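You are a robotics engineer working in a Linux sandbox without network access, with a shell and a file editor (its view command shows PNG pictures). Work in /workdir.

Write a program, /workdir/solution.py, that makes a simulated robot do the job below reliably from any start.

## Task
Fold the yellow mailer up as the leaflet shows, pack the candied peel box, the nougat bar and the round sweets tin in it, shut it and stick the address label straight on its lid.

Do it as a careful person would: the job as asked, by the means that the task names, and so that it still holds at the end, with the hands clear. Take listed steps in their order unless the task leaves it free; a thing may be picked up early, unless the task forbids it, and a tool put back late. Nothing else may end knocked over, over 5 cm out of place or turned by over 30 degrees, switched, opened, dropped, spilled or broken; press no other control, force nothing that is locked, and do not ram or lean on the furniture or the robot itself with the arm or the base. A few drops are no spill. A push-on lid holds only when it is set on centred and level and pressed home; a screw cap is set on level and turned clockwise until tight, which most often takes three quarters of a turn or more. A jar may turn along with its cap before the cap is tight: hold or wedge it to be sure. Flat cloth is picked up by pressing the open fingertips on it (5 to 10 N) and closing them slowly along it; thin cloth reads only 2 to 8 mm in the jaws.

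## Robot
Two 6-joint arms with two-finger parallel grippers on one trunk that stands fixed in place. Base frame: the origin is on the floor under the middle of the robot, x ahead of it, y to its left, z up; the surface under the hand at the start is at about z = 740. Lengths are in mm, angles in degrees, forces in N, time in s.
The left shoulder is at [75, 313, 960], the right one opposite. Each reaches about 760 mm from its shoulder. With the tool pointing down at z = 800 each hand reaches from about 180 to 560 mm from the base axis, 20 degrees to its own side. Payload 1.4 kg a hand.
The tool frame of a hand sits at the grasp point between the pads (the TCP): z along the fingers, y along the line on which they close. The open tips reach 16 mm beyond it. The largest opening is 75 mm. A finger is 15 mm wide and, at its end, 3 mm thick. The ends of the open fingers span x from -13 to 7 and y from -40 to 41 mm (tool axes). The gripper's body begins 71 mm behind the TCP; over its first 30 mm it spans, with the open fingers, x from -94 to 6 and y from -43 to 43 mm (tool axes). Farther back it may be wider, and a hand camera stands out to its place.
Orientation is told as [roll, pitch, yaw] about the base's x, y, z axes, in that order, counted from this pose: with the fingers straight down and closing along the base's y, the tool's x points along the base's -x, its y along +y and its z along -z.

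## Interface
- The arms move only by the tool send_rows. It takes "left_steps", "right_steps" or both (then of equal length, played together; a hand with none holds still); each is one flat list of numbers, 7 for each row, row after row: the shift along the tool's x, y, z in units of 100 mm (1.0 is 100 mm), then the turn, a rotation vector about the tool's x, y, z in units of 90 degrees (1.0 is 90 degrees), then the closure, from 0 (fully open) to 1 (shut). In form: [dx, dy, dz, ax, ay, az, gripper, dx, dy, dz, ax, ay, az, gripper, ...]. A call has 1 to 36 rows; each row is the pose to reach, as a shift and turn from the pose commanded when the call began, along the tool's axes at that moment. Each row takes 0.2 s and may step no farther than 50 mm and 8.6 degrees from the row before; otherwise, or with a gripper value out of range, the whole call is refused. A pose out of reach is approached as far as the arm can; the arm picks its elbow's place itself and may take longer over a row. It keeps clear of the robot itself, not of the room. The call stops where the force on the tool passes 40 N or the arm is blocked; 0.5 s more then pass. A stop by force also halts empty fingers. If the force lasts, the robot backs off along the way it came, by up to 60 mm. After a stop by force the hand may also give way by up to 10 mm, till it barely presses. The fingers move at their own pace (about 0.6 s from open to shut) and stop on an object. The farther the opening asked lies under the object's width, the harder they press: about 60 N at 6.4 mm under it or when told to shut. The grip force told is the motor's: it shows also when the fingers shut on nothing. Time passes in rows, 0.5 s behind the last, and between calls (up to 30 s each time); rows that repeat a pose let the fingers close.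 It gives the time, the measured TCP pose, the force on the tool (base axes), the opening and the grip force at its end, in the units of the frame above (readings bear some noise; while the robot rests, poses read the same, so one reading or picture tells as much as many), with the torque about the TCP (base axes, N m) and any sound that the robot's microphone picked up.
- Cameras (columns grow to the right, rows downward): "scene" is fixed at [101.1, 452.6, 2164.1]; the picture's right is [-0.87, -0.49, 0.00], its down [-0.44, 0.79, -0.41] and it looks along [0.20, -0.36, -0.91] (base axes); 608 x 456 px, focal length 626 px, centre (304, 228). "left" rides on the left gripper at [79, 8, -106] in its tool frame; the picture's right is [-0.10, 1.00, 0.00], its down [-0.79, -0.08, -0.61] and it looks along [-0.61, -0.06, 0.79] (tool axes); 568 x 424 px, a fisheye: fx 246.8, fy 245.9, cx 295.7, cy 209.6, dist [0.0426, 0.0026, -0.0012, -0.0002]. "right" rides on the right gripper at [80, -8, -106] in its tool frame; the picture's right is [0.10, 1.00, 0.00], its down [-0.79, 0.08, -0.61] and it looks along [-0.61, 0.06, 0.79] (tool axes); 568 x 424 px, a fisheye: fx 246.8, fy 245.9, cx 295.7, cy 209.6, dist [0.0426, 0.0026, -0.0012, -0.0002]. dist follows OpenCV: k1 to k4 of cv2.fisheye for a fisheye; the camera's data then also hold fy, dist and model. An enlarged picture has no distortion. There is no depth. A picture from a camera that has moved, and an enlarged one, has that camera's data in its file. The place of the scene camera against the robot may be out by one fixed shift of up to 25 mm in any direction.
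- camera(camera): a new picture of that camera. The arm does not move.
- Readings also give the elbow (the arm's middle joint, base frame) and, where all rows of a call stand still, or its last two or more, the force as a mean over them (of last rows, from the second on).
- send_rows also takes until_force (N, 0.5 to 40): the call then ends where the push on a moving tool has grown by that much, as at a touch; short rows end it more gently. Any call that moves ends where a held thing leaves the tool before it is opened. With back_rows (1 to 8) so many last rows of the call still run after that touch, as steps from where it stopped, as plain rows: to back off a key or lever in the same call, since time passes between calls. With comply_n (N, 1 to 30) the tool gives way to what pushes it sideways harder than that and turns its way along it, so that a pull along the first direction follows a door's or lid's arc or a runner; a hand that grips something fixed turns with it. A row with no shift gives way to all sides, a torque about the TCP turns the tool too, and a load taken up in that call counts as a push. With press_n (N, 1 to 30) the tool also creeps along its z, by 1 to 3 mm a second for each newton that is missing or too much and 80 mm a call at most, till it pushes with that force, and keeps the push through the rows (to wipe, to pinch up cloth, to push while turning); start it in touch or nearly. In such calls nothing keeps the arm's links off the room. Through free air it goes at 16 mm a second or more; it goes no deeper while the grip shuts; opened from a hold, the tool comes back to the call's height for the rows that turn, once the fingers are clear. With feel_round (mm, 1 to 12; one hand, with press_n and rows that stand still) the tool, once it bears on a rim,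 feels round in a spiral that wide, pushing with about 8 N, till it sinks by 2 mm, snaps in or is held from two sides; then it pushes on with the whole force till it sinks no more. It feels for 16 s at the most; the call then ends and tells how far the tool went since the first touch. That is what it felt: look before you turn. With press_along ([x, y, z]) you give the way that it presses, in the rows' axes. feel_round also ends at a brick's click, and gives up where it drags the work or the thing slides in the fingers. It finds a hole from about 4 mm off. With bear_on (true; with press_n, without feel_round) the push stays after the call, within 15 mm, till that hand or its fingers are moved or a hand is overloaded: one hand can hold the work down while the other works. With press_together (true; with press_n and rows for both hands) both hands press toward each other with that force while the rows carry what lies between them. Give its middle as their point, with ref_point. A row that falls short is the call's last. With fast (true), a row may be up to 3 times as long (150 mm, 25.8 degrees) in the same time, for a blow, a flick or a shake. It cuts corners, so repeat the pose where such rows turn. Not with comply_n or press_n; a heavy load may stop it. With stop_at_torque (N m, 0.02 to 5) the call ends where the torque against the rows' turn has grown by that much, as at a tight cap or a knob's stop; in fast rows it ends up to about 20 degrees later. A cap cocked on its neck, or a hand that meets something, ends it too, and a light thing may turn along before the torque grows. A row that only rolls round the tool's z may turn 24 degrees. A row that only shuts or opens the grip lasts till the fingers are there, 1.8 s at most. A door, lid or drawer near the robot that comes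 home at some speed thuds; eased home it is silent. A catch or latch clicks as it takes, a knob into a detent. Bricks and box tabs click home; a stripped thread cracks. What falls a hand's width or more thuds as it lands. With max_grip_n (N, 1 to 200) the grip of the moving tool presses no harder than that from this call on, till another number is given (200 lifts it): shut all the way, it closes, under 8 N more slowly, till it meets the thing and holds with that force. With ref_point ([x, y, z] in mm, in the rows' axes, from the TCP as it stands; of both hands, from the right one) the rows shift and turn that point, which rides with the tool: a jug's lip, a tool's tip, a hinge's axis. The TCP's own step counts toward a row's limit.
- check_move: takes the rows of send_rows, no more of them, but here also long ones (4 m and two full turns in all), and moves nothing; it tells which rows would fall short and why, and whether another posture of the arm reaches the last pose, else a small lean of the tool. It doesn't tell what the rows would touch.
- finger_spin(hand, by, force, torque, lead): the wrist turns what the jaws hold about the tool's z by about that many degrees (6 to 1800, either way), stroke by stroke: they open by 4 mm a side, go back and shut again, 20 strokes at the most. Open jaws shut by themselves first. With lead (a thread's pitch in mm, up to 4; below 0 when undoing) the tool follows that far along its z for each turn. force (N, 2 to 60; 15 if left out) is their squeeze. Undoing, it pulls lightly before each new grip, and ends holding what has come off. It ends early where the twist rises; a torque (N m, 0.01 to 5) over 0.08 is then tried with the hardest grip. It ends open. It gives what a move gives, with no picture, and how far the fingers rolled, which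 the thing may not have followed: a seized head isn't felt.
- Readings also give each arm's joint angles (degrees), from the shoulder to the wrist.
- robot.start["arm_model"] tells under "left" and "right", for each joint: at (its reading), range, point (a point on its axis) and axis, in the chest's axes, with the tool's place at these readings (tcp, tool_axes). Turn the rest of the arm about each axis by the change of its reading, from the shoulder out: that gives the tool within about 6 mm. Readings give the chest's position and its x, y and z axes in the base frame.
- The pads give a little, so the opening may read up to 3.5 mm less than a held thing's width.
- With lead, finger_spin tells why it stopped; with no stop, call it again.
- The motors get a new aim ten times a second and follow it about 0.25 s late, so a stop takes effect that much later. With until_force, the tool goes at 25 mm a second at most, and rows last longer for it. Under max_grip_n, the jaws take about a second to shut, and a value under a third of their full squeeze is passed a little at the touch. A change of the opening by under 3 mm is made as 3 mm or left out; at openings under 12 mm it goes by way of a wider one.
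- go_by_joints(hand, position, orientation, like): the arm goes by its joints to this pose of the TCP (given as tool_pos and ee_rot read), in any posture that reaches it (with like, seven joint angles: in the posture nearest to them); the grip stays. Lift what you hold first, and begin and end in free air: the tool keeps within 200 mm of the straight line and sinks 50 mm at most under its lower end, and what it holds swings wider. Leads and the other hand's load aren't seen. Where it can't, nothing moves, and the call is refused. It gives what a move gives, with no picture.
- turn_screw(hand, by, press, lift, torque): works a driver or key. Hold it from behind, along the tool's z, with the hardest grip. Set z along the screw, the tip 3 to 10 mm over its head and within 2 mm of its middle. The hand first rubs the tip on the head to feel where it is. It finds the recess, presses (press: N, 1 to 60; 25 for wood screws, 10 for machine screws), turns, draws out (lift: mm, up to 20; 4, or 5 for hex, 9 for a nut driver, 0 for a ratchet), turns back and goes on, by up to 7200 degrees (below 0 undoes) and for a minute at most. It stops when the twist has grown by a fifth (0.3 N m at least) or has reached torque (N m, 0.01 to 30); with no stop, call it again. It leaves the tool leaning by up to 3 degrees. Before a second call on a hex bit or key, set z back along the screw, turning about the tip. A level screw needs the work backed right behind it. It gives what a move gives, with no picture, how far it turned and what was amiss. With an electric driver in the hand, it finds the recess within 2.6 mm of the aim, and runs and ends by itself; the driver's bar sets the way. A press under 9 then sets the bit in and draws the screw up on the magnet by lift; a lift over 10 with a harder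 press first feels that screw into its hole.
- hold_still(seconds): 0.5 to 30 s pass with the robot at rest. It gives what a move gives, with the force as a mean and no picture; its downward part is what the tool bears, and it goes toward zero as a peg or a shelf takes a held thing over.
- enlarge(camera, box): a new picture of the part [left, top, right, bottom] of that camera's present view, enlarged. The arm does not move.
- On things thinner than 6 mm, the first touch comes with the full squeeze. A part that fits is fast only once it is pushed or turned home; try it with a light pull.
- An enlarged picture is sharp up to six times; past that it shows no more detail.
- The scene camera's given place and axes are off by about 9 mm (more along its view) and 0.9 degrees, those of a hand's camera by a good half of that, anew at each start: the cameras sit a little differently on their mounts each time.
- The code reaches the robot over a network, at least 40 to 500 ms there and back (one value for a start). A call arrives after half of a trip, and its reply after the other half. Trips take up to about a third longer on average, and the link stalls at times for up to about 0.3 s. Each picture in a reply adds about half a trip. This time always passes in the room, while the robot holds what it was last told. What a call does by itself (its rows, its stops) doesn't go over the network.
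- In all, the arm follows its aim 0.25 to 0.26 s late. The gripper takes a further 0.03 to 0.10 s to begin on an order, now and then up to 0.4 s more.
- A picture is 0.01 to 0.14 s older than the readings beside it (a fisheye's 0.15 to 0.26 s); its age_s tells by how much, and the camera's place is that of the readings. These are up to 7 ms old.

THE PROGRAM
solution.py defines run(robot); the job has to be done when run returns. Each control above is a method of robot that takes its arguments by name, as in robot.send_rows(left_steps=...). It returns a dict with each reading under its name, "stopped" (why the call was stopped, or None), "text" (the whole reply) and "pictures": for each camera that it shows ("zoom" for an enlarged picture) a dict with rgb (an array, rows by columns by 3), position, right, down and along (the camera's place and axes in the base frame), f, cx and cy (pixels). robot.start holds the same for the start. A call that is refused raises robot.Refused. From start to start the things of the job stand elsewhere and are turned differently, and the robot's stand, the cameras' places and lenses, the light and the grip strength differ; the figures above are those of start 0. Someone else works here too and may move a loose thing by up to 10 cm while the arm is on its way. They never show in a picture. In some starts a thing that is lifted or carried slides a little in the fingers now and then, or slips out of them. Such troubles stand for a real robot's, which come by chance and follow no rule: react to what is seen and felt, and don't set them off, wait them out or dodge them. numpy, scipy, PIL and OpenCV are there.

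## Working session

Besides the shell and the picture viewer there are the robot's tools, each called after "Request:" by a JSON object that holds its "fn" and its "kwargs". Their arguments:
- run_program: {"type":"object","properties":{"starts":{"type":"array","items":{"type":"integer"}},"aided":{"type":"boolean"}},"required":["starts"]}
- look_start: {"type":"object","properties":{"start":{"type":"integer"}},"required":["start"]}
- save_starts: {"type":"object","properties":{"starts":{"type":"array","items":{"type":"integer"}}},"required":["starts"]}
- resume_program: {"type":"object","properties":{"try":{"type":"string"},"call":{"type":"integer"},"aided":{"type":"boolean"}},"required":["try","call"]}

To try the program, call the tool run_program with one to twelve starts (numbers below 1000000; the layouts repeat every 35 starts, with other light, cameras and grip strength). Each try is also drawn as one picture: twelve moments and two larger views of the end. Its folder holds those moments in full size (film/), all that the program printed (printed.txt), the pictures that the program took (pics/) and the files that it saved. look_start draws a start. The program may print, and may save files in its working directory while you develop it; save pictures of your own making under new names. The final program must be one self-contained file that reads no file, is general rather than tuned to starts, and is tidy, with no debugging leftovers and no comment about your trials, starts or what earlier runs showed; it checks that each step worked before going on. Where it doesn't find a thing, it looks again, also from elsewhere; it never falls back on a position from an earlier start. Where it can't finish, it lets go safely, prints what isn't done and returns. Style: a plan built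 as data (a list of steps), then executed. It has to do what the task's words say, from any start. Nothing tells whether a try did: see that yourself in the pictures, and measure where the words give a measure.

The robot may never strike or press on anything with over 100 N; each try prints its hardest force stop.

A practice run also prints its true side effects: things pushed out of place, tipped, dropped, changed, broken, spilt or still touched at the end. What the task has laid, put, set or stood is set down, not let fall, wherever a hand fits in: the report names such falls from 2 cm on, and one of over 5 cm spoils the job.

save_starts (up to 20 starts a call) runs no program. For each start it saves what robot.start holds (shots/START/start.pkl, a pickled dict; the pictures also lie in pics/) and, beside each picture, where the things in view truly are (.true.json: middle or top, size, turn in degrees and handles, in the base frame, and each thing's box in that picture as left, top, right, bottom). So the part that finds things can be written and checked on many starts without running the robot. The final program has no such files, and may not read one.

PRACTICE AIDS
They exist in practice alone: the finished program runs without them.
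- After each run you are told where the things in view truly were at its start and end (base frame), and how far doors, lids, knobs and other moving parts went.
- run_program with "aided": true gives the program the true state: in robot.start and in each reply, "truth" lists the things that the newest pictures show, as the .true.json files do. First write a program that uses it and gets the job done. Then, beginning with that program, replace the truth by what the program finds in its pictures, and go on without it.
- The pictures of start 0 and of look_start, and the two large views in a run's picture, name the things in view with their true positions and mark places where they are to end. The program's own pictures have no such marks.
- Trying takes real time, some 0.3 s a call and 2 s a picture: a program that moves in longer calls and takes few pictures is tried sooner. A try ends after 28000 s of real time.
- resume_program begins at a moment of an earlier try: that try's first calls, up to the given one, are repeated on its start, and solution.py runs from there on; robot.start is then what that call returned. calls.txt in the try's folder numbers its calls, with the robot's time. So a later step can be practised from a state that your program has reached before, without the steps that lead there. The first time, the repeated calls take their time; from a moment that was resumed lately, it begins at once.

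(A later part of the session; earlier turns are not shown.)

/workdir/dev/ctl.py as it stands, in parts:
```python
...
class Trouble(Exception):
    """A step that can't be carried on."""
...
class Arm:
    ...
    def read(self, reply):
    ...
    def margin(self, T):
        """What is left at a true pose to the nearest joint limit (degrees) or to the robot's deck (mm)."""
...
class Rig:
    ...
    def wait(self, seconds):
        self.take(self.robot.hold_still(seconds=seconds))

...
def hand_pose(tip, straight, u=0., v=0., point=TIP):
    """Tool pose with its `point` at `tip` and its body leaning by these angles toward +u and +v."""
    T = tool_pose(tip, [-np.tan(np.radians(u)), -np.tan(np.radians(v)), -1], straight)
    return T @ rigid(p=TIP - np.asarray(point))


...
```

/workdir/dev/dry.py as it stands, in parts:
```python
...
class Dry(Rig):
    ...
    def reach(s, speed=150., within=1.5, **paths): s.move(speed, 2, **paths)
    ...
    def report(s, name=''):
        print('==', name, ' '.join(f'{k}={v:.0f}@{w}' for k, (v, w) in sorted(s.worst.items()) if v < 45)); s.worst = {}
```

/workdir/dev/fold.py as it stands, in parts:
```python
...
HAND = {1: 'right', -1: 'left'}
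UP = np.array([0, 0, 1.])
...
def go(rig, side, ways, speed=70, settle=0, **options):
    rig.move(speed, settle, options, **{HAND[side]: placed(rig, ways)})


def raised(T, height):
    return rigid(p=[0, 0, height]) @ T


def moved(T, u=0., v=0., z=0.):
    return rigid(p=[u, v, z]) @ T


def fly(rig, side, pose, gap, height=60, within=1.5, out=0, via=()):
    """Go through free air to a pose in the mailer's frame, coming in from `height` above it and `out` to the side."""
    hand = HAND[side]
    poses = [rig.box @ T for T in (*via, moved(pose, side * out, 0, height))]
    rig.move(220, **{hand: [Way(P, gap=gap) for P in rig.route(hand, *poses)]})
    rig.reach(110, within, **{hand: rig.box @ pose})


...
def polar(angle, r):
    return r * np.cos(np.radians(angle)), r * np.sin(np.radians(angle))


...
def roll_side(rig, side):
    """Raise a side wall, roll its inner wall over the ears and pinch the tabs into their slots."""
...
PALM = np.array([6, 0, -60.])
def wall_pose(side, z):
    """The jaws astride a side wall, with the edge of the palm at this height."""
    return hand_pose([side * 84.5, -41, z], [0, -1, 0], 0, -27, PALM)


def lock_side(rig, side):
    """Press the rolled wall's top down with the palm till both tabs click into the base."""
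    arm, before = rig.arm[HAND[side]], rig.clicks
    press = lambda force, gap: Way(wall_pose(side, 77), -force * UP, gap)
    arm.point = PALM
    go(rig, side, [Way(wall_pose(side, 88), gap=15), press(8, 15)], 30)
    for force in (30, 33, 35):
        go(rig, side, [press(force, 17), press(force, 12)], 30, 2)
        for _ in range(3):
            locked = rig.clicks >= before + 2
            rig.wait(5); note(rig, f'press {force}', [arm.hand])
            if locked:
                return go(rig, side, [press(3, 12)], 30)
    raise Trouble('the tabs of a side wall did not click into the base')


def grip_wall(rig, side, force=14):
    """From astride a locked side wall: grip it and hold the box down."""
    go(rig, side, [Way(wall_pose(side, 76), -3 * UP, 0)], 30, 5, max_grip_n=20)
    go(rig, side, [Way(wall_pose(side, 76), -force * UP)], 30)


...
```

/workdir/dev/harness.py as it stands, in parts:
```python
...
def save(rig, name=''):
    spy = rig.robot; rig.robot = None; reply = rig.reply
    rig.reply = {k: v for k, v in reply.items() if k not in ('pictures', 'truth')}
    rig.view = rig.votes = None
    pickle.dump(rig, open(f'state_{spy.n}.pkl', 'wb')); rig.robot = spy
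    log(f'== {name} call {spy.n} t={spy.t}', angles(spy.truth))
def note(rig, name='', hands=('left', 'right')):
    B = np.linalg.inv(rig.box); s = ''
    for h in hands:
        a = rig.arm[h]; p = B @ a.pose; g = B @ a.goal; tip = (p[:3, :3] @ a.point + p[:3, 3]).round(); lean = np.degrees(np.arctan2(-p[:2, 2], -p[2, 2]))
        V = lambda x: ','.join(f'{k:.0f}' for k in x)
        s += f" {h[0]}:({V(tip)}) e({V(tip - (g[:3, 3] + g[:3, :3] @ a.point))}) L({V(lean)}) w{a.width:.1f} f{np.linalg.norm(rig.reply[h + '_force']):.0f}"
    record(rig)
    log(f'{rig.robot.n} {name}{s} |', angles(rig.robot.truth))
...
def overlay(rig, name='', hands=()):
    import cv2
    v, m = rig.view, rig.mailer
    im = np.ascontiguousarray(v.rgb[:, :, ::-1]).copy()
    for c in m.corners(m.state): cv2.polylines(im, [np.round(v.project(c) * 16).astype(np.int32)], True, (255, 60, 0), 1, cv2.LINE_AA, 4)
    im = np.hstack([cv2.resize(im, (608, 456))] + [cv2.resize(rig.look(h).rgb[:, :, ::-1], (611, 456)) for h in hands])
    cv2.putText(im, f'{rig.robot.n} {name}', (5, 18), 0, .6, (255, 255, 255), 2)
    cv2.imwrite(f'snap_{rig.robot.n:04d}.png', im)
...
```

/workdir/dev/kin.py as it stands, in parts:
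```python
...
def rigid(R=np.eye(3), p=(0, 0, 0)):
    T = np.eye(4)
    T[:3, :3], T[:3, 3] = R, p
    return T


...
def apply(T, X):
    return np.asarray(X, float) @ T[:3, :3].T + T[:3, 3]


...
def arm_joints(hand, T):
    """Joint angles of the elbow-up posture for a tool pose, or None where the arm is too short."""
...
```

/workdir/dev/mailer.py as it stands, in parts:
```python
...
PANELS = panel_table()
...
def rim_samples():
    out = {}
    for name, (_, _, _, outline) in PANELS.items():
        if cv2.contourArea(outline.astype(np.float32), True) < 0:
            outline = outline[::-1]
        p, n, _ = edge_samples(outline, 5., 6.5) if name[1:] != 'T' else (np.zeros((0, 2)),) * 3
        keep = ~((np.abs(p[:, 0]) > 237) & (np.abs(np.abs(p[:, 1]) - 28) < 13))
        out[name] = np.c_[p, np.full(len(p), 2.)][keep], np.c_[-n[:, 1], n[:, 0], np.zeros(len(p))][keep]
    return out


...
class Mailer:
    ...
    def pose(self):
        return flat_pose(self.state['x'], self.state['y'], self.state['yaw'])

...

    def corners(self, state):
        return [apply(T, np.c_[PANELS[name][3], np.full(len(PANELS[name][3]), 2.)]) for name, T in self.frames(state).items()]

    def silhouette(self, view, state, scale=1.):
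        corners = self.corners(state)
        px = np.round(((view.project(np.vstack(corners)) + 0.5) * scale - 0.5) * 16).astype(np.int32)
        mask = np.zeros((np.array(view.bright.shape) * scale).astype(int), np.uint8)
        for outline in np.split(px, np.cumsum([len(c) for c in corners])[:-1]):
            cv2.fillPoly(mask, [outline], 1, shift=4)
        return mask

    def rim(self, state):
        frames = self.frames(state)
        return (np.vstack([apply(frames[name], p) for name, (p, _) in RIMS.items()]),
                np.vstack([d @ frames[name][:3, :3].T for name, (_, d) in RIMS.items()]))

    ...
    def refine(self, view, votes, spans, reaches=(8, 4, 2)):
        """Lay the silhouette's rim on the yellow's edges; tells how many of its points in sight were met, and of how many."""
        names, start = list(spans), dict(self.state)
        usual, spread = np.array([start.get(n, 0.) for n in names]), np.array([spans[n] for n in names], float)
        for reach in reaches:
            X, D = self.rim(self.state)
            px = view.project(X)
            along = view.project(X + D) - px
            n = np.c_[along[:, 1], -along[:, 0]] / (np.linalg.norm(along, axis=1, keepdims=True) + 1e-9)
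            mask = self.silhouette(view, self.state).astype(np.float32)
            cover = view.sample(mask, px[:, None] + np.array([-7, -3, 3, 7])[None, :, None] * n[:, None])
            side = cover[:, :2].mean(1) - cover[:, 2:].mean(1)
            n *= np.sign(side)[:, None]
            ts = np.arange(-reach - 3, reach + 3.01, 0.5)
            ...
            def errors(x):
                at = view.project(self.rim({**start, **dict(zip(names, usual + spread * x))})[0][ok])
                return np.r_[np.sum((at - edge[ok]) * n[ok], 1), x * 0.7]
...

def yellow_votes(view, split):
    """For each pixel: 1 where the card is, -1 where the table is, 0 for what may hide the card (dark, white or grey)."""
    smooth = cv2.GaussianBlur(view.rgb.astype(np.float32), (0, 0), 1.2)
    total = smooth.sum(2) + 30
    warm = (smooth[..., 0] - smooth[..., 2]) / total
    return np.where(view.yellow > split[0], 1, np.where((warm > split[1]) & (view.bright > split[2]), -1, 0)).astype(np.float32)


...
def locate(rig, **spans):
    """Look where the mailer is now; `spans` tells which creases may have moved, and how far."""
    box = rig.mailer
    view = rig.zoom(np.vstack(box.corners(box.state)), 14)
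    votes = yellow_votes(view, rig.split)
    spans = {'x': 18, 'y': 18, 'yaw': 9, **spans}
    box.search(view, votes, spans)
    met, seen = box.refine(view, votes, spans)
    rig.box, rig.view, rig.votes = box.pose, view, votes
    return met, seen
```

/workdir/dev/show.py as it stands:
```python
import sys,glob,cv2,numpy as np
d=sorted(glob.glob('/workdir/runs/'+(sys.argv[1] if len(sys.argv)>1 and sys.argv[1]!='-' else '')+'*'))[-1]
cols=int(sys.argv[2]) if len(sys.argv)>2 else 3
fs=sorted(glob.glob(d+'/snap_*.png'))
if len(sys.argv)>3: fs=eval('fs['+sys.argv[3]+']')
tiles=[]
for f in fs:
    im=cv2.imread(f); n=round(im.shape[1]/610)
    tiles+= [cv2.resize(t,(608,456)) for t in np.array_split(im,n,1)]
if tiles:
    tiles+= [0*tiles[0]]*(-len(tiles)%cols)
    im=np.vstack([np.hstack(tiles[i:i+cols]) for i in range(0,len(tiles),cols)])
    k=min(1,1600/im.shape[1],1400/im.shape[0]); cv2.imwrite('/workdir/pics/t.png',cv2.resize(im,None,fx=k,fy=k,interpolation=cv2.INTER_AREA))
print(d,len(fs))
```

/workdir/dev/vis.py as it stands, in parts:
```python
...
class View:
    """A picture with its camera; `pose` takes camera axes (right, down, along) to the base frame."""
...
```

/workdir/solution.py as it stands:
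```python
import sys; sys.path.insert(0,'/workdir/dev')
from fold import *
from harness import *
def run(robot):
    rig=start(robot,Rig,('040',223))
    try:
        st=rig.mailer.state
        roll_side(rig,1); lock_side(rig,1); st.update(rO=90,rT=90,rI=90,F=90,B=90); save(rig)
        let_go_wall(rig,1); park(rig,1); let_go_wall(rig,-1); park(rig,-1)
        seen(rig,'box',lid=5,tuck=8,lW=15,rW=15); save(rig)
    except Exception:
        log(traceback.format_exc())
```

View /workdir/pics/t.png

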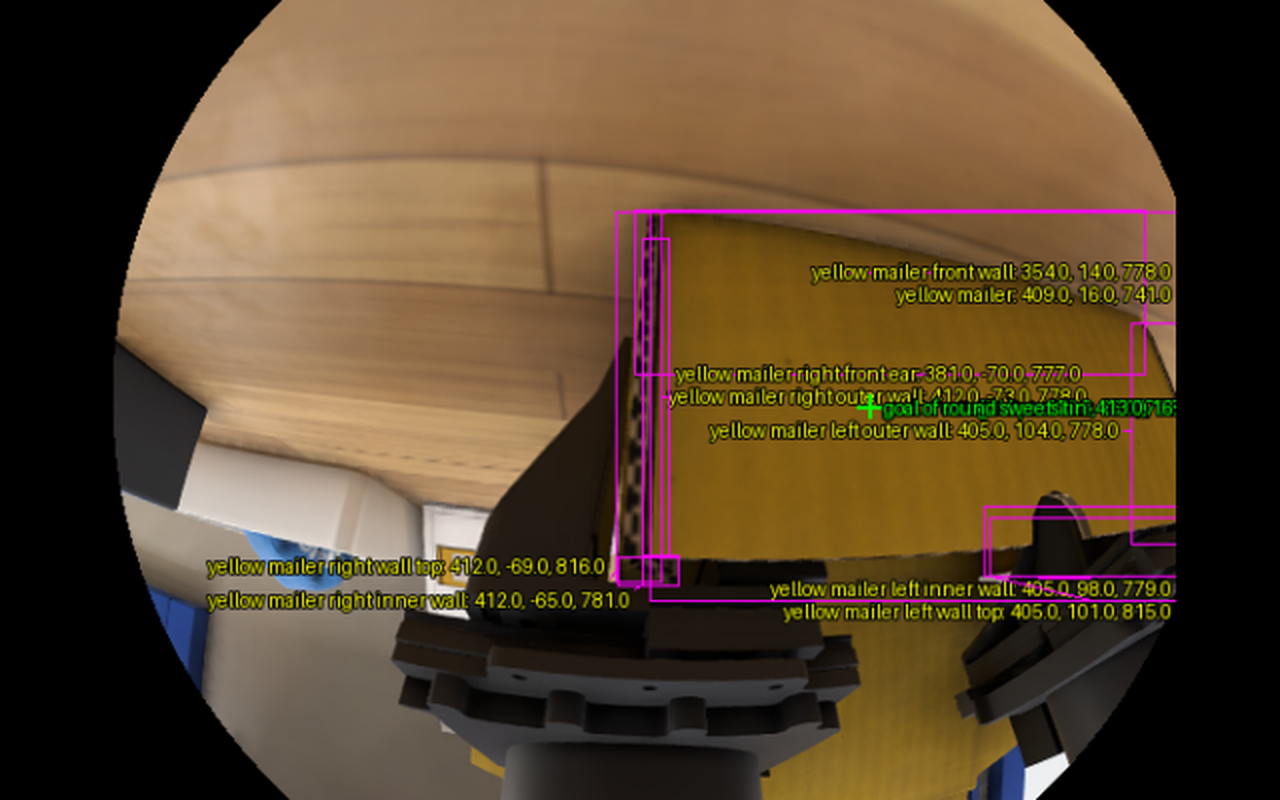

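```bash
cd /workdir
python3 - <<'E'
s=open('dev/fold.py').read()
a=s.index('def lock_side'); b=s.index('def grip_wall')
s=s[:a]+'''def lock_side(rig, side):
    """Pinch the rolled wall lightly, so that its tabs stand over their slots, and press its top with the palm till both have clicked."""
    arm, before = rig.arm[HAND[side]], rig.clicks
    press = lambda force, gap=None: Way(wall_pose(side, 77), -force * UP, gap)
    arm.point = PALM
    go(rig, side, [Way(wall_pose(side, 88), gap=15), press(3)], 30)
    for squeeze, force in ((8, 28), (14, 32), (5, 32)):
        go(rig, side, [press(3, 0)], 30, 5, max_grip_n=squeeze); note(rig, 'pinch', [arm.hand])
        go(rig, side, [press(force)], 30, 3); note(rig, f'press {force}', [arm.hand])
        for _ in range(4):
            locked = rig.clicks >= before + 2
            rig.wait(4); note(rig, f'press {force}', [arm.hand])
            if locked:
                return go(rig, side, [press(3)], 30)
        go(rig, side, [press(3), press(3, 16)], 30, 2)
    raise Trouble('the tabs of a side wall did not click into the base')


'''+s[b:]
open('dev/fold.py','w').write(s)
s=open('solution.py').read()
s=s.replace("roll_side(rig,1); lock","roll_side(rig,1); save(rig); lock")
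open('solution.py','w').write(s)
E
```

```text
(no output)
```

Request:
{"fn": "resume_program", "kwargs": {"try": "040_start14", "call": 223, "aided": true}}

```text
start 14: the program ran to its end; ended at 654 s after 24 calls; force stops 0; side effects: none; picture: runs/042_start14/film.png
truly, at the start (base frame, mm): yellow mailer middle [435.0, -54.0, 741.0], turned -87.0 degrees; candied peel box middle [536.0, 330.0, 757.0], turned -19.0 degrees; yellow mailer inside top [439.0, -54.0, 743.0], turned -87.0 degrees; nougat bar middle [556.0, 408.0, 757.0], turned -12.0 degrees; round sweets tin middle [516.0, 253.0, 757.0], turned -15.0 degrees; address label middle [438.0, -421.0, 815.0], turned -90.0 degrees; yellow mailer right front ear middle [352.0, -168.0, 741.0], turned to -0.0 degrees (shut 90.0, open 0.0); yellow mailer front wall middle [345.0, -59.0, 741.0], turned to 0.0 degrees (shut 90.0, open 0.0); yellow mailer right outer wall middle [442.0, -179.0, 741.0], turned to -0.0 degrees (shut 90.0, open 0.0); yellow mailer right wall top middle [444.0, -219.0, 741.0], turned to 0.0 degrees (shut 90.0, open 0.0); yellow mailer left front ear middle [340.0, 50.0, 741.0], turned to -0.0 degrees (shut 90.0, open 0.0); yellow mailer right inner wall middle [446.0, -258.0, 741.0], turned to 0.0 degrees (shut 90.0, open 0.0); yellow mailer right back ear middle [530.0, -158.0, 741.0], turned to 0.0 degrees (shut 90.0, open 0.0); yellow mailer back wall middle [525.0, -49.0, 741.0], turned to -0.0 degrees (shut 90.0, open 0.0); yellow mailer left outer wall middle [428.0, 70.0, 741.0], turned to -0.0 degrees (shut 90.0, open 0.0); yellow mailer left wall top middle [426.0, 110.0, 741.0], turned to 0.0 degrees (shut 90.0, open 0.0)
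truly, at the end (base frame, mm): yellow mailer middle [408.0, 17.0, 741.0], turned -88.0 degrees; candied peel box middle [536.0, 330.0, 757.0], turned -19.0 degrees; yellow mailer inside top [412.0, 17.0, 743.0], turned -88.0 degrees; nougat bar middle [556.0, 408.0, 757.0], turned -12.0 degrees; round sweets tin middle [516.0, 253.0, 757.0], turned -15.0 degrees; address label middle [438.0, -421.0, 815.0], turned -90.0 degrees; label feeder middle [481.0, -421.0, 777.0], turned -90.0 degrees; order board middle [536.0, 330.0, 744.0], turned -15.0 degrees; yellow mailer left lid wing middle [461.0, 123.0, 866.0], turned to 1.3 degrees (shut 90.0, open 0.0); yellow mailer left wall top middle [405.0, 102.0, 815.0], turned to 88.3 degrees (shut 90.0, open 0.0); yellow mailer left front ear middle [375.0, 101.0, 777.0], turned to 89.5 degrees (shut 90.0, open 0.0); yellow mailer left outer wall middle [405.0, 105.0, 778.0], turned to 89.6 degrees (shut 90.0, open 0.0)
truly, parts that move: yellow mailer right front ear turns from 90 (shut) to 0 (open) degrees: -0 at the start, -0 to 92.1 on the way, 89.5 at the end; yellow mailer front wall turns from 90 (shut) to 0 (open) degrees: 0 at the start, 0 to 89.2 on the way, 89.2 at the end; yellow mailer right outer wall turns from 90 (shut) to 0 (open) degrees: -0 at the start, -0 to 90.4 on the way, 89.7 at the end; yellow mailer right wall top turns from 90 (shut) to 0 (open) degrees: 0 at the start, 0 to 83.3 on the way, 82.3 at the end; yellow mailer left front ear turns from 90 (shut) to 0 (open) degrees: -0 at the start, -0 to 89.5 on the way, 89.5 at the end; yellow mailer right inner wall turns from 90 (shut) to 0 (open) degrees: 0 at the start, 0 to 134.5 on the way, 97 at the end; yellow mailer right back ear turns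 from 90 (shut) to 0 (open) degrees: 0 at the start, 0 to 90.1 on the way, 89.5 at the end; yellow mailer back wall turns from 90 (shut) to 0 (open) degrees: -0 at the start, -0 to 89.2 on the way, 89.2 at the end
```

```bash
cd /workdir; cat $(ls -d runs/* | tail -1)/log.txt | sed 's/lI=9. lO=90 lT=[89].//; s/lbe=90//;s/lfe=90//' | cut -c1-250; python3 dev/show.py - 3
```

```text
227 roll r:(142,-1,93) e(-0,3,2) L(49,-30) w59.7 f3 | F=89 box=409,16,-88,t0    rI=48 rO=52 rT=9.4
228 roll r:(83,-2,87) e(-4,2,8) L(50,-31) w74.9 f3 | box=408,16,-88,t0    rI=51 rO=81 rT=10 rbe=88 rfe=92
229 roll r:(63,-3,61) e(-5,1,3) L(32,-30) w67.1 f1 | box=408,16,-88,t0    rI=86 rO=89 rT=14 rbe=89 rfe=92
230 roll r:(71,-1,37) e(-4,3,3) L(7,-30) w39.0 f3 | box=408,16,-88,t0    rI=134 rO=89 rT=10 rbe=89 rfe=89
   !231 send_rows stopped in row 3 (right hand): the held thing left the tool; the commanded pose is now the measured one []
233 roll r:(77,-2,34) e(-5,2,5) L(1,-31) w22.6 f4 | box=408,16,-88,t0    rI=133 rO=90 rT=28 rbe=90 rfe=90
==  call 233 t=620.3 box=408,16,-88,t0    rI=133 rO=90 rT=28 rbe=90 rfe=90
235 pinch r:(83,-39,78) e(-1,2,1) L(0,-28) w9.4 f3 | box=408,16,-88,t0    rI=121 rO=90 rT=58 rbe=90 rfe=90
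   !236 send_rows None ['heard: click, click']
236 press 28 r:(81,-38,73) e(-3,3,-4) L(0,-27) w9.4 f25 | box=408,16,-88,t0    rI=100 rO=90 rT=81 rbe=90 rfe=90
237 press 28 r:(81,-38,73) e(-3,3,-4) L(0,-27) w9.4 f26 | box=408,16,-88,t0    rI=97 rO=90 rT=83 rbe=90 rfe=90
==  call 238 t=634.2 box=408,16,-88,t0    rI=97 rO=90 rT=83 rbe=90 rfe=90
247 SEE box (196, 292) 0.2s x=408.6 y=15.1 yaw=-88.5 lid=-0.5 tuck=-2.8 lW=3.8 rW=2.9 | box=408,17,-88,t0 lO=90 lT=88 
==  call 247 t=652.9 box=408,17,-88,t0 lO=90 lT=88 
/workdir/runs/042_start14 1
```

```bash
cd /workdir
python3 -c "
from PIL import Image
im=Image.open('runs/042_start14/snap_0247.png'); im.resize((1216,912),Image.LANCZOS).save('pics/t.png')"
```

```text
(no output)
```

View /workdir/pics/t.png

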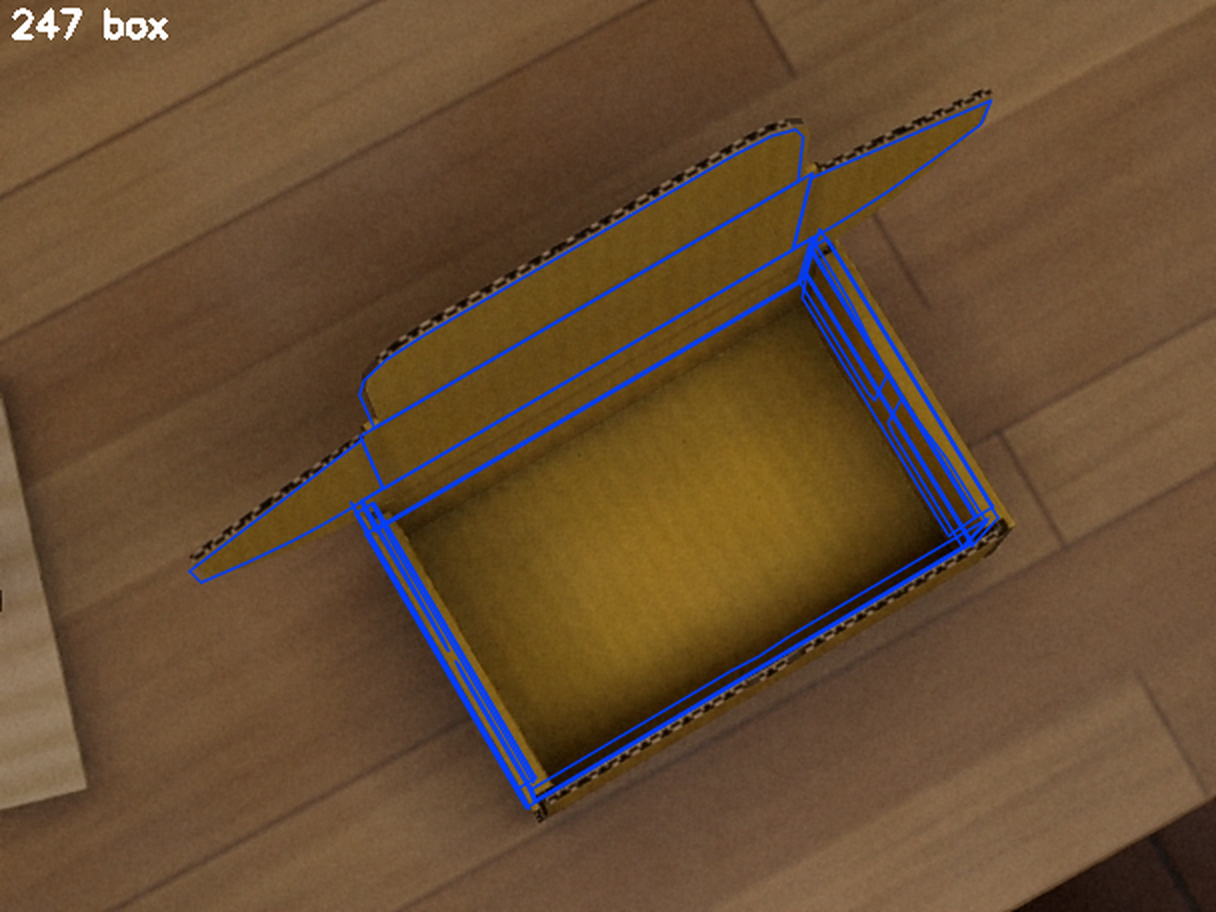

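```bash
cd /workdir && ls runs/042_start14/pics | tail -4; cat > dev/offl.py <<'E'
"""Dev only: pictures of a run as Views."""
import json, pickle, glob
from PIL import Image
from mailer import *
def load_view(png):
    d=json.load(open(png[:-4]+'.json')); d['rgb']=np.array(Image.open(png).convert('RGB')); return View(d)
def load_rig(run,n): return pickle.load(open(glob.glob(f'/workdir/runs/{run}*/state_{n}.pkl')[0],'rb'))
E
cat > /tmp/a.py <<'E'
import sys; sys.path.insert(0,'/workdir/dev')
from offl import *
rig=load_rig('042',247); v=load_view(sorted(glob.glob('/workdir/runs/042*/pics/*zoom*.png'))[-1]); v.pose=rig.scene.pose
print(rig.split, v.rgb.shape, v.f)
s=cv2.GaussianBlur(v.rgb.astype(np.float32),(0,0),0.9); r,g,b=s[...,0],s[...,1],s[...,2]
y2=(g-b)/(r+g+b+8)*3
g8=lambda a,k:np.clip(a*k,0,255).astype(np.uint8)
cv2.imwrite('/workdir/pics/t.png',np.vstack([np.hstack([g8(v.yellow,230),g8(yellow_votes(v,rig.split)+1,127)]),np.hstack([g8(y2,200),g8(cv2.morphologyEx(y2,cv2.MORPH_CLOSE,cv2.getStructuringElement(2,(9,9))),200)])]))
E
python3 /tmp/a.py
```

```text
276_zoom.json
276_zoom.png
301_zoom.json
301_zoom.png
(np.float32(0.48985285), np.float64(0.12258555133079849), np.float64(36.4)) (456, 608, 3) [1673. 1673.]
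```

View /workdir/pics/t.png

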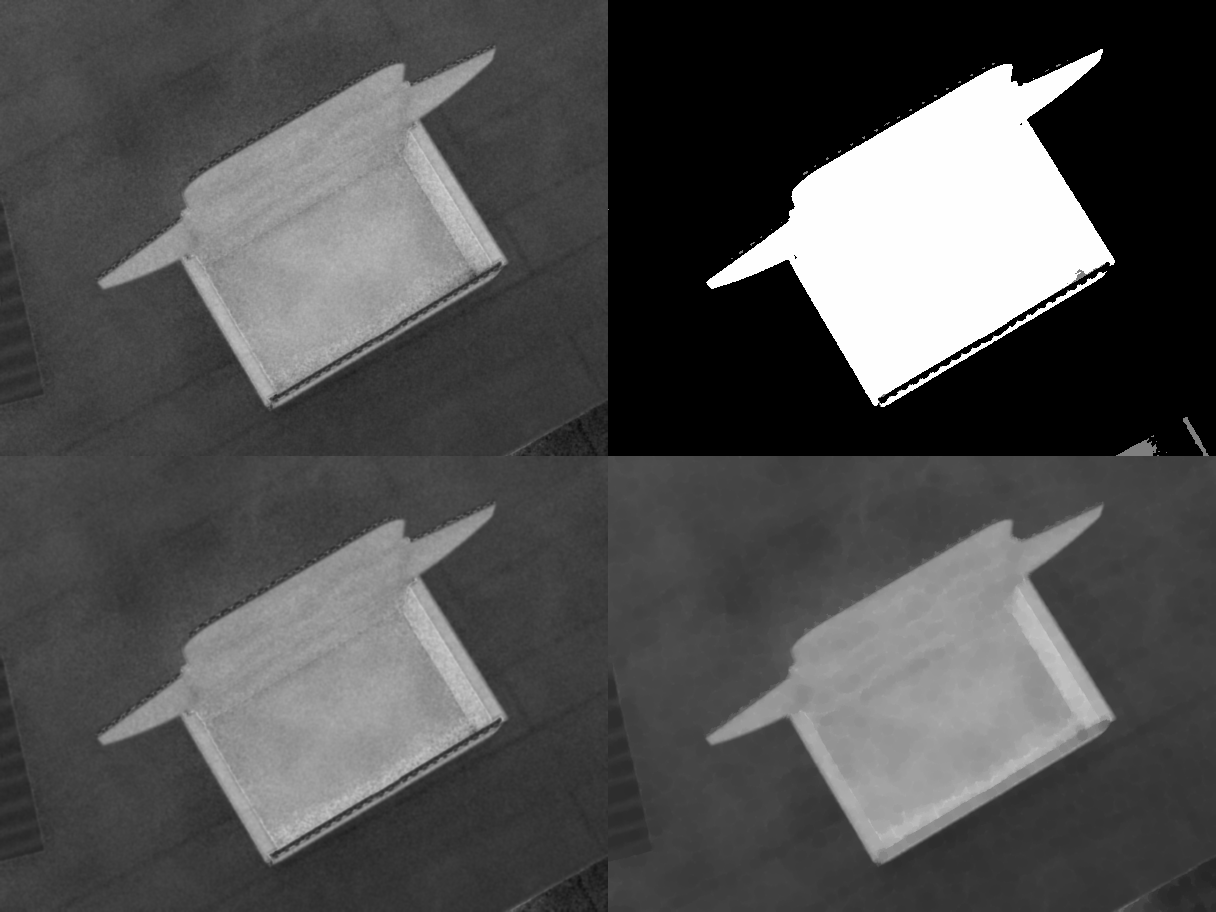

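```bash
cd /workdir && python3 - <<'E'
s=open('dev/mailer.py').read()
s=s.replace("out[name] = np.c_[p, np.full(len(p), 2.)][keep]","out[name] = np.c_[p, np.zeros(len(p))][keep]")
s=s.replace('''    def corners(self, state):
        return [apply(T, np.c_[PANELS[name][3], np.full(len(PANELS[name][3]), 2.)]) for name, T in self.frames(state).items()]
''','''    def faces(self, state, eye):
        """Each panel's frame, on that face of the card which is turned toward the eye."""
        return {name: T @ rigid(p=[0, 0, 0.3 + (CARD - 0.6) * (T[:3, 2] @ (eye - T[:3, 3]) > 0)]) for name, T in self.frames(state).items()}

    def corners(self, state, eye=(0, 0, 2000)):
        return [apply(T, np.c_[PANELS[name][3], np.zeros(len(PANELS[name][3]))]) for name, T in self.faces(state, eye).items()]
''')
s=s.replace("        corners = self.corners(state)\n","        corners = self.corners(state, view.pose[:3, 3])\n")
s=s.replace('''    def rim(self, state):
        frames = self.frames(state)
''','''    def rim(self, state, eye):
        frames = self.faces(state, eye)
''')
s=s.replace("X, D = self.rim(self.state)","X, D = self.rim(self.state, eye)")
s=s.replace("self.rim({**start, **dict(zip(names, usual + spread * x))})[0]","self.rim({**start, **dict(zip(names, usual + spread * x))}, eye)[0]")
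s=s.replace("        names, start = list(spans), dict(self.state)\n","        names, start, eye = list(spans), dict(self.state), view.pose[:3, 3]\n")
s=s.replace('''    votes = yellow_votes(view, rig.split)
    spans''','''    bridge_flutes(view, rig.box[:3, 3])
    votes = yellow_votes(view, rig.split)
    spans''')
s=s.replace('''def yellow_votes(''','''def bridge_flutes(view, near):
    """Paint over the card's cut edges where there is card on both sides of them."""
    size = int(2.6 * view.f[0] / np.linalg.norm(near - view.pose[:3, 3])) * 2 + 3
    view.yellow = cv2.morphologyEx(cv2.GaussianBlur(view.yellow, (0, 0), 0.6), cv2.MORPH_CLOSE, cv2.getStructuringElement(cv2.MORPH_ELLIPSE, (size, size)))


def yellow_votes(''')
open('dev/mailer.py','w').write(s)
s=open('dev/harness.py').read()
s=s.replace("for c in m.corners(m.state):","for c in m.corners(m.state, v.pose[:3, 3]):")
open('dev/harness.py','w').write(s)
E
cat > /tmp/a.py <<'E'
import sys; sys.path.insert(0,'/workdir/dev')
from offl import *
def test(run,n,pic,truth,init,**spans):
    rig=load_rig(run,n); p=sorted(glob.glob(f'/workdir/runs/{run}*/pics/*zoom*.png'))[pic]
    def zoom(*a):
        v=load_view(p); v.pose=rig.scene.pose; return v
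    rig.zoom=zoom; rig.mailer.state.update(init); rig.box=rig.mailer.pose
    q=locate(rig,**spans); s=rig.mailer.state
    print(run,n,q,'d=',np.round(np.array([s['x'],s['y'],s['yaw']])-truth,1),{k:round(float(s[k]),1) for k in spans})
test('042',247,-1,(408,17,-88),dict(x=400,y=10,yaw=-90,lid=0,tuck=0,lW=0,rW=0),lid=5,tuck=8,lW=15,rW=15)
test('042',247,-1,(408,17,-88),dict(x=410,y=20,yaw=-90,lid=0,tuck=0,lW=0,rW=0),B=2,lid=5,lW=15,rW=15)
test('040',223,-1,(409,16,-88),dict(x=400,y=10,yaw=-90,F=88,B=88,rI=19),F=4,B=4,rI=8)
test('040',223,-2,(406,13,-89),dict(x=400,y=10,yaw=-90,F=88,B=88,rI=19,rfe=0,rbe=0),F=4,B=4,rI=8)
test('036',163,0,(407,-55,-87),dict(x=400,y=-60,yaw=-90,F=84,B=80),F=8,B=10)
E
ls runs/036*/pics runs/040*/pics | grep zoom.png; python3 /tmp/a.py
```

```text
190_zoom.png
206_zoom.png
225_zoom.png
228_zoom.png
232_zoom.png
248_zoom.png
273_zoom.png
042 247 (202, 296) d= [-5.1 -3.5 -0.7] {'lid': -3.1, 'tuck': -1.3, 'lW': 0.1, 'rW': -1.4}
042 247 (224, 302) d= [-5.3 -3.5 -0.7] {'B': 88.7, 'lid': -1.8, 'lW': 2.2, 'rW': 0.2}
040 223 (201, 278) d= [-7.9 -4.9 -0.1] {'F': 87.1, 'B': 85.7, 'rI': 27.1}
040 223 (122, 257) d= [-1.1 -4.5 -1.6] {'F': 86.9, 'B': 86.6, 'rI': 6.6}
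036 163 (126, 273) d= [-7.2 -4.2 -1.1] {'F': 73.1, 'B': 61.5}
```

```bash
cd /workdir
python3 - <<'E'
s=open('/workdir/dev/fold.py').read()
s=s.replace('''            if locked:
                return go(rig, side, [press(3)], 30)
''','''            if locked:
                go(rig, side, [press(32, 13)], 30, 12); note(rig, 'home', [arm.hand])
                return go(rig, side, [press(3)], 30)
''')
open('/workdir/dev/fold.py','w').write(s)
E
cat > dev/lid.py <<'E'
from fold import *

LID_HINGE = np.array([54, 74.35])      # v and z of the lid's crease
LID = 102.6                            # from there to the tuck's crease


def radial(angle, along, off=0.):
    """A step in v and z: along a panel that leans by this angle toward the robot, and off its outer face."""
    c, s = polar(angle, 1)
    return np.array([off * c - along * s, along * c + off * s])


def lid_grip_pose(side, back=0.):
    """The jaws on the upright lid, reaching in over a flat wing."""
    return hand_pose([side * 60, 54, 140], [0, 0, 1], side * 66) @ rigid(p=[0, 0, -back])


def hold_lid(rig, side):
    rig.arm[HAND[side]].point = TIP
    fly(rig, side, lid_grip_pose(side, 85), 50, 40, 3)
    rig.reach(80, 2, **{HAND[side]: rig.box @ lid_grip_pose(side)})
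    go(rig, side, [Way(lid_grip_pose(side), gap=0)], 30, 5, max_grip_n=35)


def let_go_lid(rig, side):
    go(rig, side, [Way(lid_grip_pose(side), gap=30)], 30, 2, max_grip_n=200)
    go(rig, side, [lid_grip_pose(side, 100)], 100)


def wing_pose(side, angle, off=0.):
    """The shut fingertips on the outer face of a wing that stands at this angle to the upright lid."""
    u, v = np.array(polar(-angle, 47)) + polar(90 - angle, 6.5 + off)
    return aim([side * (76.6 + u), 54 + v, 122], side, 70, np.interp(angle, [0, 30, 60, 90, 120, 150], [5, 0, -12, -25, -35, -42]))


def fold_wing(rig, side, top=160):
    arm = rig.arm[HAND[side]]
    arm.point = TIP
    at = lambda angle, off=0.: wing_pose(side, angle, off)
    push = lambda angle: (*(np.array(polar(-90 - angle, 1.5)) * [side, 1]), 0)
    fly(rig, side, moved(at(0, 16), side * 45), 0, 30, 4)
    rig.reach(90, 2.5, **{arm.hand: rig.box @ at(0, 16)})
    for angles in ((0, 20, 40), (60, 80), (100, 120), (140, top)):
        go(rig, side, [Way(at(a), push(a)) for a in angles], 70, 1); note(rig, f'wing {angles[-1]}', [arm.hand])
    rig.wait(8); note(rig, 'wing top', [arm.hand])
    go(rig, side, [at(a) for a in (140, 120, 100, 80)] + [moved(at(80), side * 25, -25), moved(at(60), side * 70, -35)], 110); note(rig, 'wing off', [arm.hand])
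    rig.mailer.state['rW' if side > 0 else 'lW'] = 82


def tuck_pose(side, angle, off=0.):
    """The shut fingertips on the outer face of the tuck, which stands at this angle to the upright lid."""
    v, z = LID_HINGE + [0, LID] + radial(angle, 47, 3.5 + off)
    return hand_pose([side * 15, v, z], [side, 0, 0], side * 45, np.interp(angle, [0, 60, 140], [28, 5, -15]))


def fold_tuck(rig, side, top=150):
    arm = rig.arm[HAND[side]]
    arm.point = TIP
    at = lambda angle, off=0.: tuck_pose(side, angle, off)
    fly(rig, side, at(0, 16), 0, 50, 2.5, 90)
    for angles in ((0, 20, 40), (60, 80), (100, 120), (135, top)):
        go(rig, side, [Way(at(a), (0, *radial(a, 0, -2))) for a in angles], 70, 1); note(rig, f'tuck {angles[-1]}')
    rig.wait(8); note(rig, 'tuck top')
    go(rig, side, [at(a) for a in (130, 110, 90, 70)] + [moved(at(70), side * 20, 0, 30), moved(at(70), side * 120, 0, 40)], 110); note(rig, 'tuck off')
    rig.mailer.state['tuck'] = 80


def front_grip_pose(side, back=0.):
    return hand_pose([side * 42, -54, 30], [side, 0, 0], side * 25) @ rigid(p=[0, 0, -back])


def hold_front(rig, side):
    """Grip the front wall and hold the box down by it."""
    rig.arm[HAND[side]].point = TIP
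    fly(rig, side, front_grip_pose(side, 62), 18, 10, 1.5, 110, [moved(front_grip_pose(side, 62), side * 130, -25, 30)])
    go(rig, side, [front_grip_pose(side)], 70, 1)
    go(rig, side, [Way(front_grip_pose(side), gap=0)], 30, 5, max_grip_n=30)
    go(rig, side, [Way(front_grip_pose(side), -8 * UP)], 30)


def let_go_front(rig, side):
    go(rig, side, [front_grip_pose(side)], 30)
    go(rig, side, [Way(front_grip_pose(side), gap=18)], 30, 2, max_grip_n=200)
    go(rig, side, [front_grip_pose(side, 65), moved(front_grip_pose(side, 70), side * 110, -15, 10)], 100)


def wall_top_pose(side, z):
    return aim([side * 85, -25, z], side, 38)


def hold_wall_top(rig, side):
    """Hold the box down with the shut fingertips on a side wall, outside of all that the lid sweeps."""
    rig.arm[HAND[side]].point = TIP
    fly(rig, side, wall_top_pose(side, 90), 0, 15, 1, 50)
    go(rig, side, [wall_top_pose(side, 77), Way(wall_top_pose(side, 77), -12 * UP)], 30)


def lid_way(side, lid, tuck=None, along=70, off=0.):
    """One fingertip on the lid at this angle; the other, if an angle is given for the tuck, holds the tuck in."""
    rear, gap, lean = LID_HINGE + radial(lid, along, 1.35 + off), OPEN, 0.
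    if tuck:
        span = rear - (LID_HINGE + radial(lid, LID) + radial(lid + tuck, 36, 1.35))
        gap, lean = np.linalg.norm(span), -np.degrees(np.arctan2(span[1], span[0]))
    return Way(hand_pose([0, *rear], [side, 0, 0], side * 28, lean, [6, side * gap / 2, 16]), (0, *radial(lid, 0, -1.5)), gap)


def shut_lid(rig, side):
    arm = rig.arm[HAND[side]]
    arm.point = np.array([6, 0, 16.])
    way = lambda *a, **k: lid_way(side, *a, **k)
    fly(rig, side, way(0, along=135, off=9).pose, OPEN, 20, 2, 60)
    go(rig, side, [way(0, along=72, off=9).pose], 70, 1); note(rig, 'astride')
    for part in ([way(0), way(10), way(20)], [way(30), way(40)], [way(41, 121)], [way(51, 121)], [way(62, 119)]):
        go(rig, side, part, 50, 1); note(rig, 'lid')
    T = way(62, 119)
    go(rig, side, [Way(hand_pose([0, *(LID_HINGE + radial(62, 70, 1.35))], [side, 0, 0], side * 28, -8, [6, side * 34, 16]), T.force, 68)], 50, 1); note(rig, 'lid')
    for part in ([way(70), way(80)], [way(90)]):
        go(rig, side, part, 50, 1); note(rig, 'lid')
E
cat > /tmp/a.py <<'E'
import sys; sys.path.insert(0,'/workdir/dev')
from dry import *
from lid import *
for x,y in ((400,14),(400,-40),(400,140),(380,60)):
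    r=Dry(x,y,near=5,quiet=y!=14,B=90,F=90,lO=90,lT=90,lI=90,lfe=90,lbe=90,rfe=90,rbe=90,rO=90,rT=90,rI=90)
    for f,s in ((hold_lid,-1),(fold_wing,1),(fold_tuck,1),(let_go_lid,-1),(hold_front,1),(fold_wing,-1),(let_go_front,1),(hold_wall_top,1),(shut_lid,-1)):
        try: f(r,s); r.report((x,y,f.__name__))
        except Trouble as e: print(f.__name__,e)
E
python3 /tmp/a.py | grep -v "')  *$" | cut -c1-220
```

```text
hold_lid:21 l-lW:2[5-5/6]z-60
hold_lid:22 l-lW:-1[0-2/3]z4 l-lid:-1[2-2/3]z16
== (400, 14, 'hold_lid') ml=13@hold_lid:22
fold_wing:44 r-rW:-1[0-3/4]z-2
fold_wing:44 r-rW:-1[0-2/4]z-11
fold_wing:44 r-rW:-1[1-2/3]z-47
== (400, 14, 'fold_wing') mr=5@fold_wing:41
fold_tuck the right arm is too short for its path
let_go_lid:26 l-lW:2[0-1/2]z-60
== (400, 14, 'let_go_lid') ml=13@let_go_lid:26
hold_front:76 r-rW:1[0-4/5]z-88
hold_front:77 r-F:-1[0-0/1]z-35 r-rW:1[0-0/1]z-88
hold_front:78 r-F:-1[0-1/2]z-35 r-rW:1[0-1/2]z-88
== (400, 14, 'hold_front') mr=21@hold_front:75
fold_wing:44 l-lW:-1[0-3/4]z-2
fold_wing:44 l-lW:-1[0-2/4]z-11
fold_wing:44 l-lW:-1[1-2/3]z-47
== (400, 14, 'fold_wing') arms=41@fold_wing:44 ml=-6@fold_wing:41
let_go_front:82 r-F:-1[0-1/2]z-35 r-rW:1[0-1/2]z-88
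let_go_front:83 r-rW:1[0-0/1]z-88
let_go_front:84 r-rW:1[0-1/9]z-68
== (400, 14, 'let_go_front') mr=34@let_go_front:84
hold_wall_top:95 r-rO:0[1-5/6]z16 r-rT:-0[1-5/6]z16 r-rI:3[1-5/6]z16 r-rfe:4[2-5/6]z16
== (400, 14, 'hold_wall_top') mr=35@hold_wall_top:94
shut_lid the left arm is too short for its path
== (400, -40, 'hold_lid') ml=-3@hold_lid:21
== (400, -40, 'fold_wing') mr=-16@fold_wing:41
fold_tuck the right arm is too short for its path
== (400, -40, 'let_go_lid') ml=-3@let_go_lid:26
== (400, -40, 'hold_front') mr=21@hold_front:75
== (400, -40, 'fold_wing') arms=41@fold_wing:44 ml=15@fold_wing:41
== (400, -40, 'let_go_front') mr=33@let_go_front:84
== (400, -40, 'hold_wall_top') mr=34@hold_wall_top:94
shut_lid the left arm is too short for its path
== (400, 140, 'hold_lid') ml=-12@hold_lid:20
== (400, 140, 'fold_wing') mr=15@fold_wing:41
fold_tuck the right arm is too short for its path
== (400, 140, 'let_go_lid') ml=-10@let_go_lid:27
== (400, 140, 'hold_front') mr=28@hold_front:75
fold_wing the left arm is too short for its path
== (400, 140, 'shut_lid') arms=45@shut_lid:118 ml=-10@shut_lid:111
== (380, 60, 'hold_lid') ml=11@hold_lid:20
== (380, 60, 'fold_wing') mr=13@fold_wing:46
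fold_tuck the right arm is too short for its path
== (380, 60, 'let_go_lid') ml=13@let_go_lid:27
== (380, 60, 'hold_front') mr=24@hold_front:75
== (380, 60, 'fold_wing') arms=41@fold_wing:44 ml=-16@fold_wing:41
== (380, 60, 'let_go_front') mr=33@let_go_front:84
== (380, 60, 'hold_wall_top') mr=34@hold_wall_top:94
== (380, 60, 'shut_lid') arms=45@shut_lid:118 ml=7@shut_lid:111
```

```bash
cd /workdir && cat > /tmp/a.py <<'E'
import sys; sys.path.insert(0,'/workdir/dev')
from dry import *
from lid import *
def show(name,side,T,boxes=((400,14),(370,14),(350,14))):
    out=[]
    for b in boxes:
        r=Dry(*b); q=arm_joints(HAND[side],r.box@T)
        out.append('far' if q is None else f"{r.arm[HAND[side]].margin(r.box@T):.0f} {q.round().astype(int).tolist()}")
    print(name,' | '.join(out))
print(LIMITS.tolist())
show('grip',-1,lid_grip_pose(-1)); show('grip back',-1,raised(lid_grip_pose(-1,85),40))
for s in (1,-1):
    show('wing app',s,moved(wing_pose(s,0,16),s*45,0,30))
    for a in (0,60,120,160): show(f'wing{s} {a}',s,wing_pose(s,a))
show('tuck app',1,moved(tuck_pose(1,0,16),90,0,50))
for a in (0,40,90,150): show(f'tuck {a}',1,tuck_pose(1,a))
show('lid app',-1,moved(lid_way(-1,0,along=135,off=9).pose,-60,0,20))
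for a in ((0,),(40,),(41,121),(62,119),(90,)): show(f'lid {a}',-1,lid_way(-1,*a).pose)
E
python3 /tmp/a.py
```

```text
[[-148.0, 173.0], [-88.0, 118.0], [2.0, 175.0], [-88.0, 88.0], [2.0, 178.0], [-118.0, 118.0]]
grip 13 [6, 41, 105, 20, 25, 105] | 12 [7, 37, 115, 14, 25, 106] | 11 [7, 34, 120, 11, 25, 107]
grip back 23 [-5, 38, 91, 63, 25, 77] | 23 [-6, 32, 100, 60, 25, 76] | 23 [-6, 29, 106, 58, 25, 76]
wing app 5 [-3, 63, 54, 83, 21, -21] | 12 [-3, 55, 70, 76, 21, -22] | 16 [-3, 50, 78, 72, 21, -22]
wing1 0 18 [3, 56, 73, 56, 20, -6] | 18 [3, 50, 86, 50, 20, -5] | 18 [3, 46, 93, 46, 20, -5]
wing1 60 24 [5, 33, 123, -15, 26, 42] | 24 [5, 29, 131, -19, 26, 42] | 23 [6, 26, 136, -22, 26, 43]
wing1 120 14 [17, 29, 145, -59, 55, 75] | 7 [19, 26, 152, -64, 57, 76] | 3 [21, 25, 156, -67, 58, 77]
wing1 160 17 [23, 31, 142, -61, 67, 81] | 10 [25, 28, 149, -65, 69, 82] | 6 [27, 27, 153, -68, 70, 83]
wing app -6 [-6, 67, 46, 94, 23, -29] | 2 [-6, 58, 64, 86, 23, -30] | 6 [-7, 53, 73, 82, 23, -31]
wing-1 0 19 [-1, 59, 68, 68, 21, -16] | 19 [-1, 52, 81, 62, 21, -16] | 19 [-1, 49, 89, 58, 21, -16]
wing-1 60 21 [1, 33, 121, -5, 23, 33] | 22 [1, 29, 129, -9, 24, 33] | 22 [1, 26, 134, -11, 24, 33]
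wing-1 120 13 [12, 27, 146, -57, 50, 72] | 6 [13, 25, 153, -62, 51, 73] | 1 [15, 23, 158, -66, 52, 74]
wing-1 160 15 [18, 29, 144, -61, 62, 79] | 8 [20, 27, 151, -66, 64, 80] | 3 [22, 26, 156, -69, 65, 80]
tuck app far | far | far
tuck 0 far | far | -7 [26, 55, 33, 95, 41, -54]
tuck 40 23 [27, 37, 63, 65, 46, -52] | 29 [29, 30, 75, 59, 47, -50] | 32 [30, 25, 82, 56, 47, -48]
tuck 90 52 [31, 21, 97, 34, 54, -51] | 53 [33, 15, 104, 30, 55, -48] | 50 [35, 12, 109, 28, 56, -46]
tuck 150 49 [32, 21, 110, 12, 61, -54] | 42 [35, 16, 117, 9, 62, -52] | 38 [37, 13, 121, 7, 63, -50]
lid app far | 9 [24, 41, 48, 79, 65, -63] | 14 [25, 34, 58, 74, 65, -62]
lid (0,) 23 [29, 52, 49, 65, 66, -57] | 30 [31, 43, 64, 58, 66, -55] | 34 [33, 38, 72, 54, 67, -54]
lid (40,) 36 [32, 40, 73, 52, 67, -54] | 41 [34, 34, 83, 47, 67, -52] | 44 [36, 30, 89, 44, 68, -51]
lid (41, 121) 59 [38, 24, 100, 27, 78, -53] | 53 [41, 19, 106, 25, 80, -50] | 48 [43, 16, 111, 23, 81, -48]
lid (62, 119) 37 [48, 17, 122, -1, 98, -53] | 32 [51, 13, 127, -1, 100, -50] | 29 [54, 11, 130, -1, 102, -48]
lid (90,) 51 [34, 38, 88, 37, 67, -53] | 55 [36, 33, 97, 33, 68, -50] | 57 [38, 30, 102, 30, 68, -48]
```

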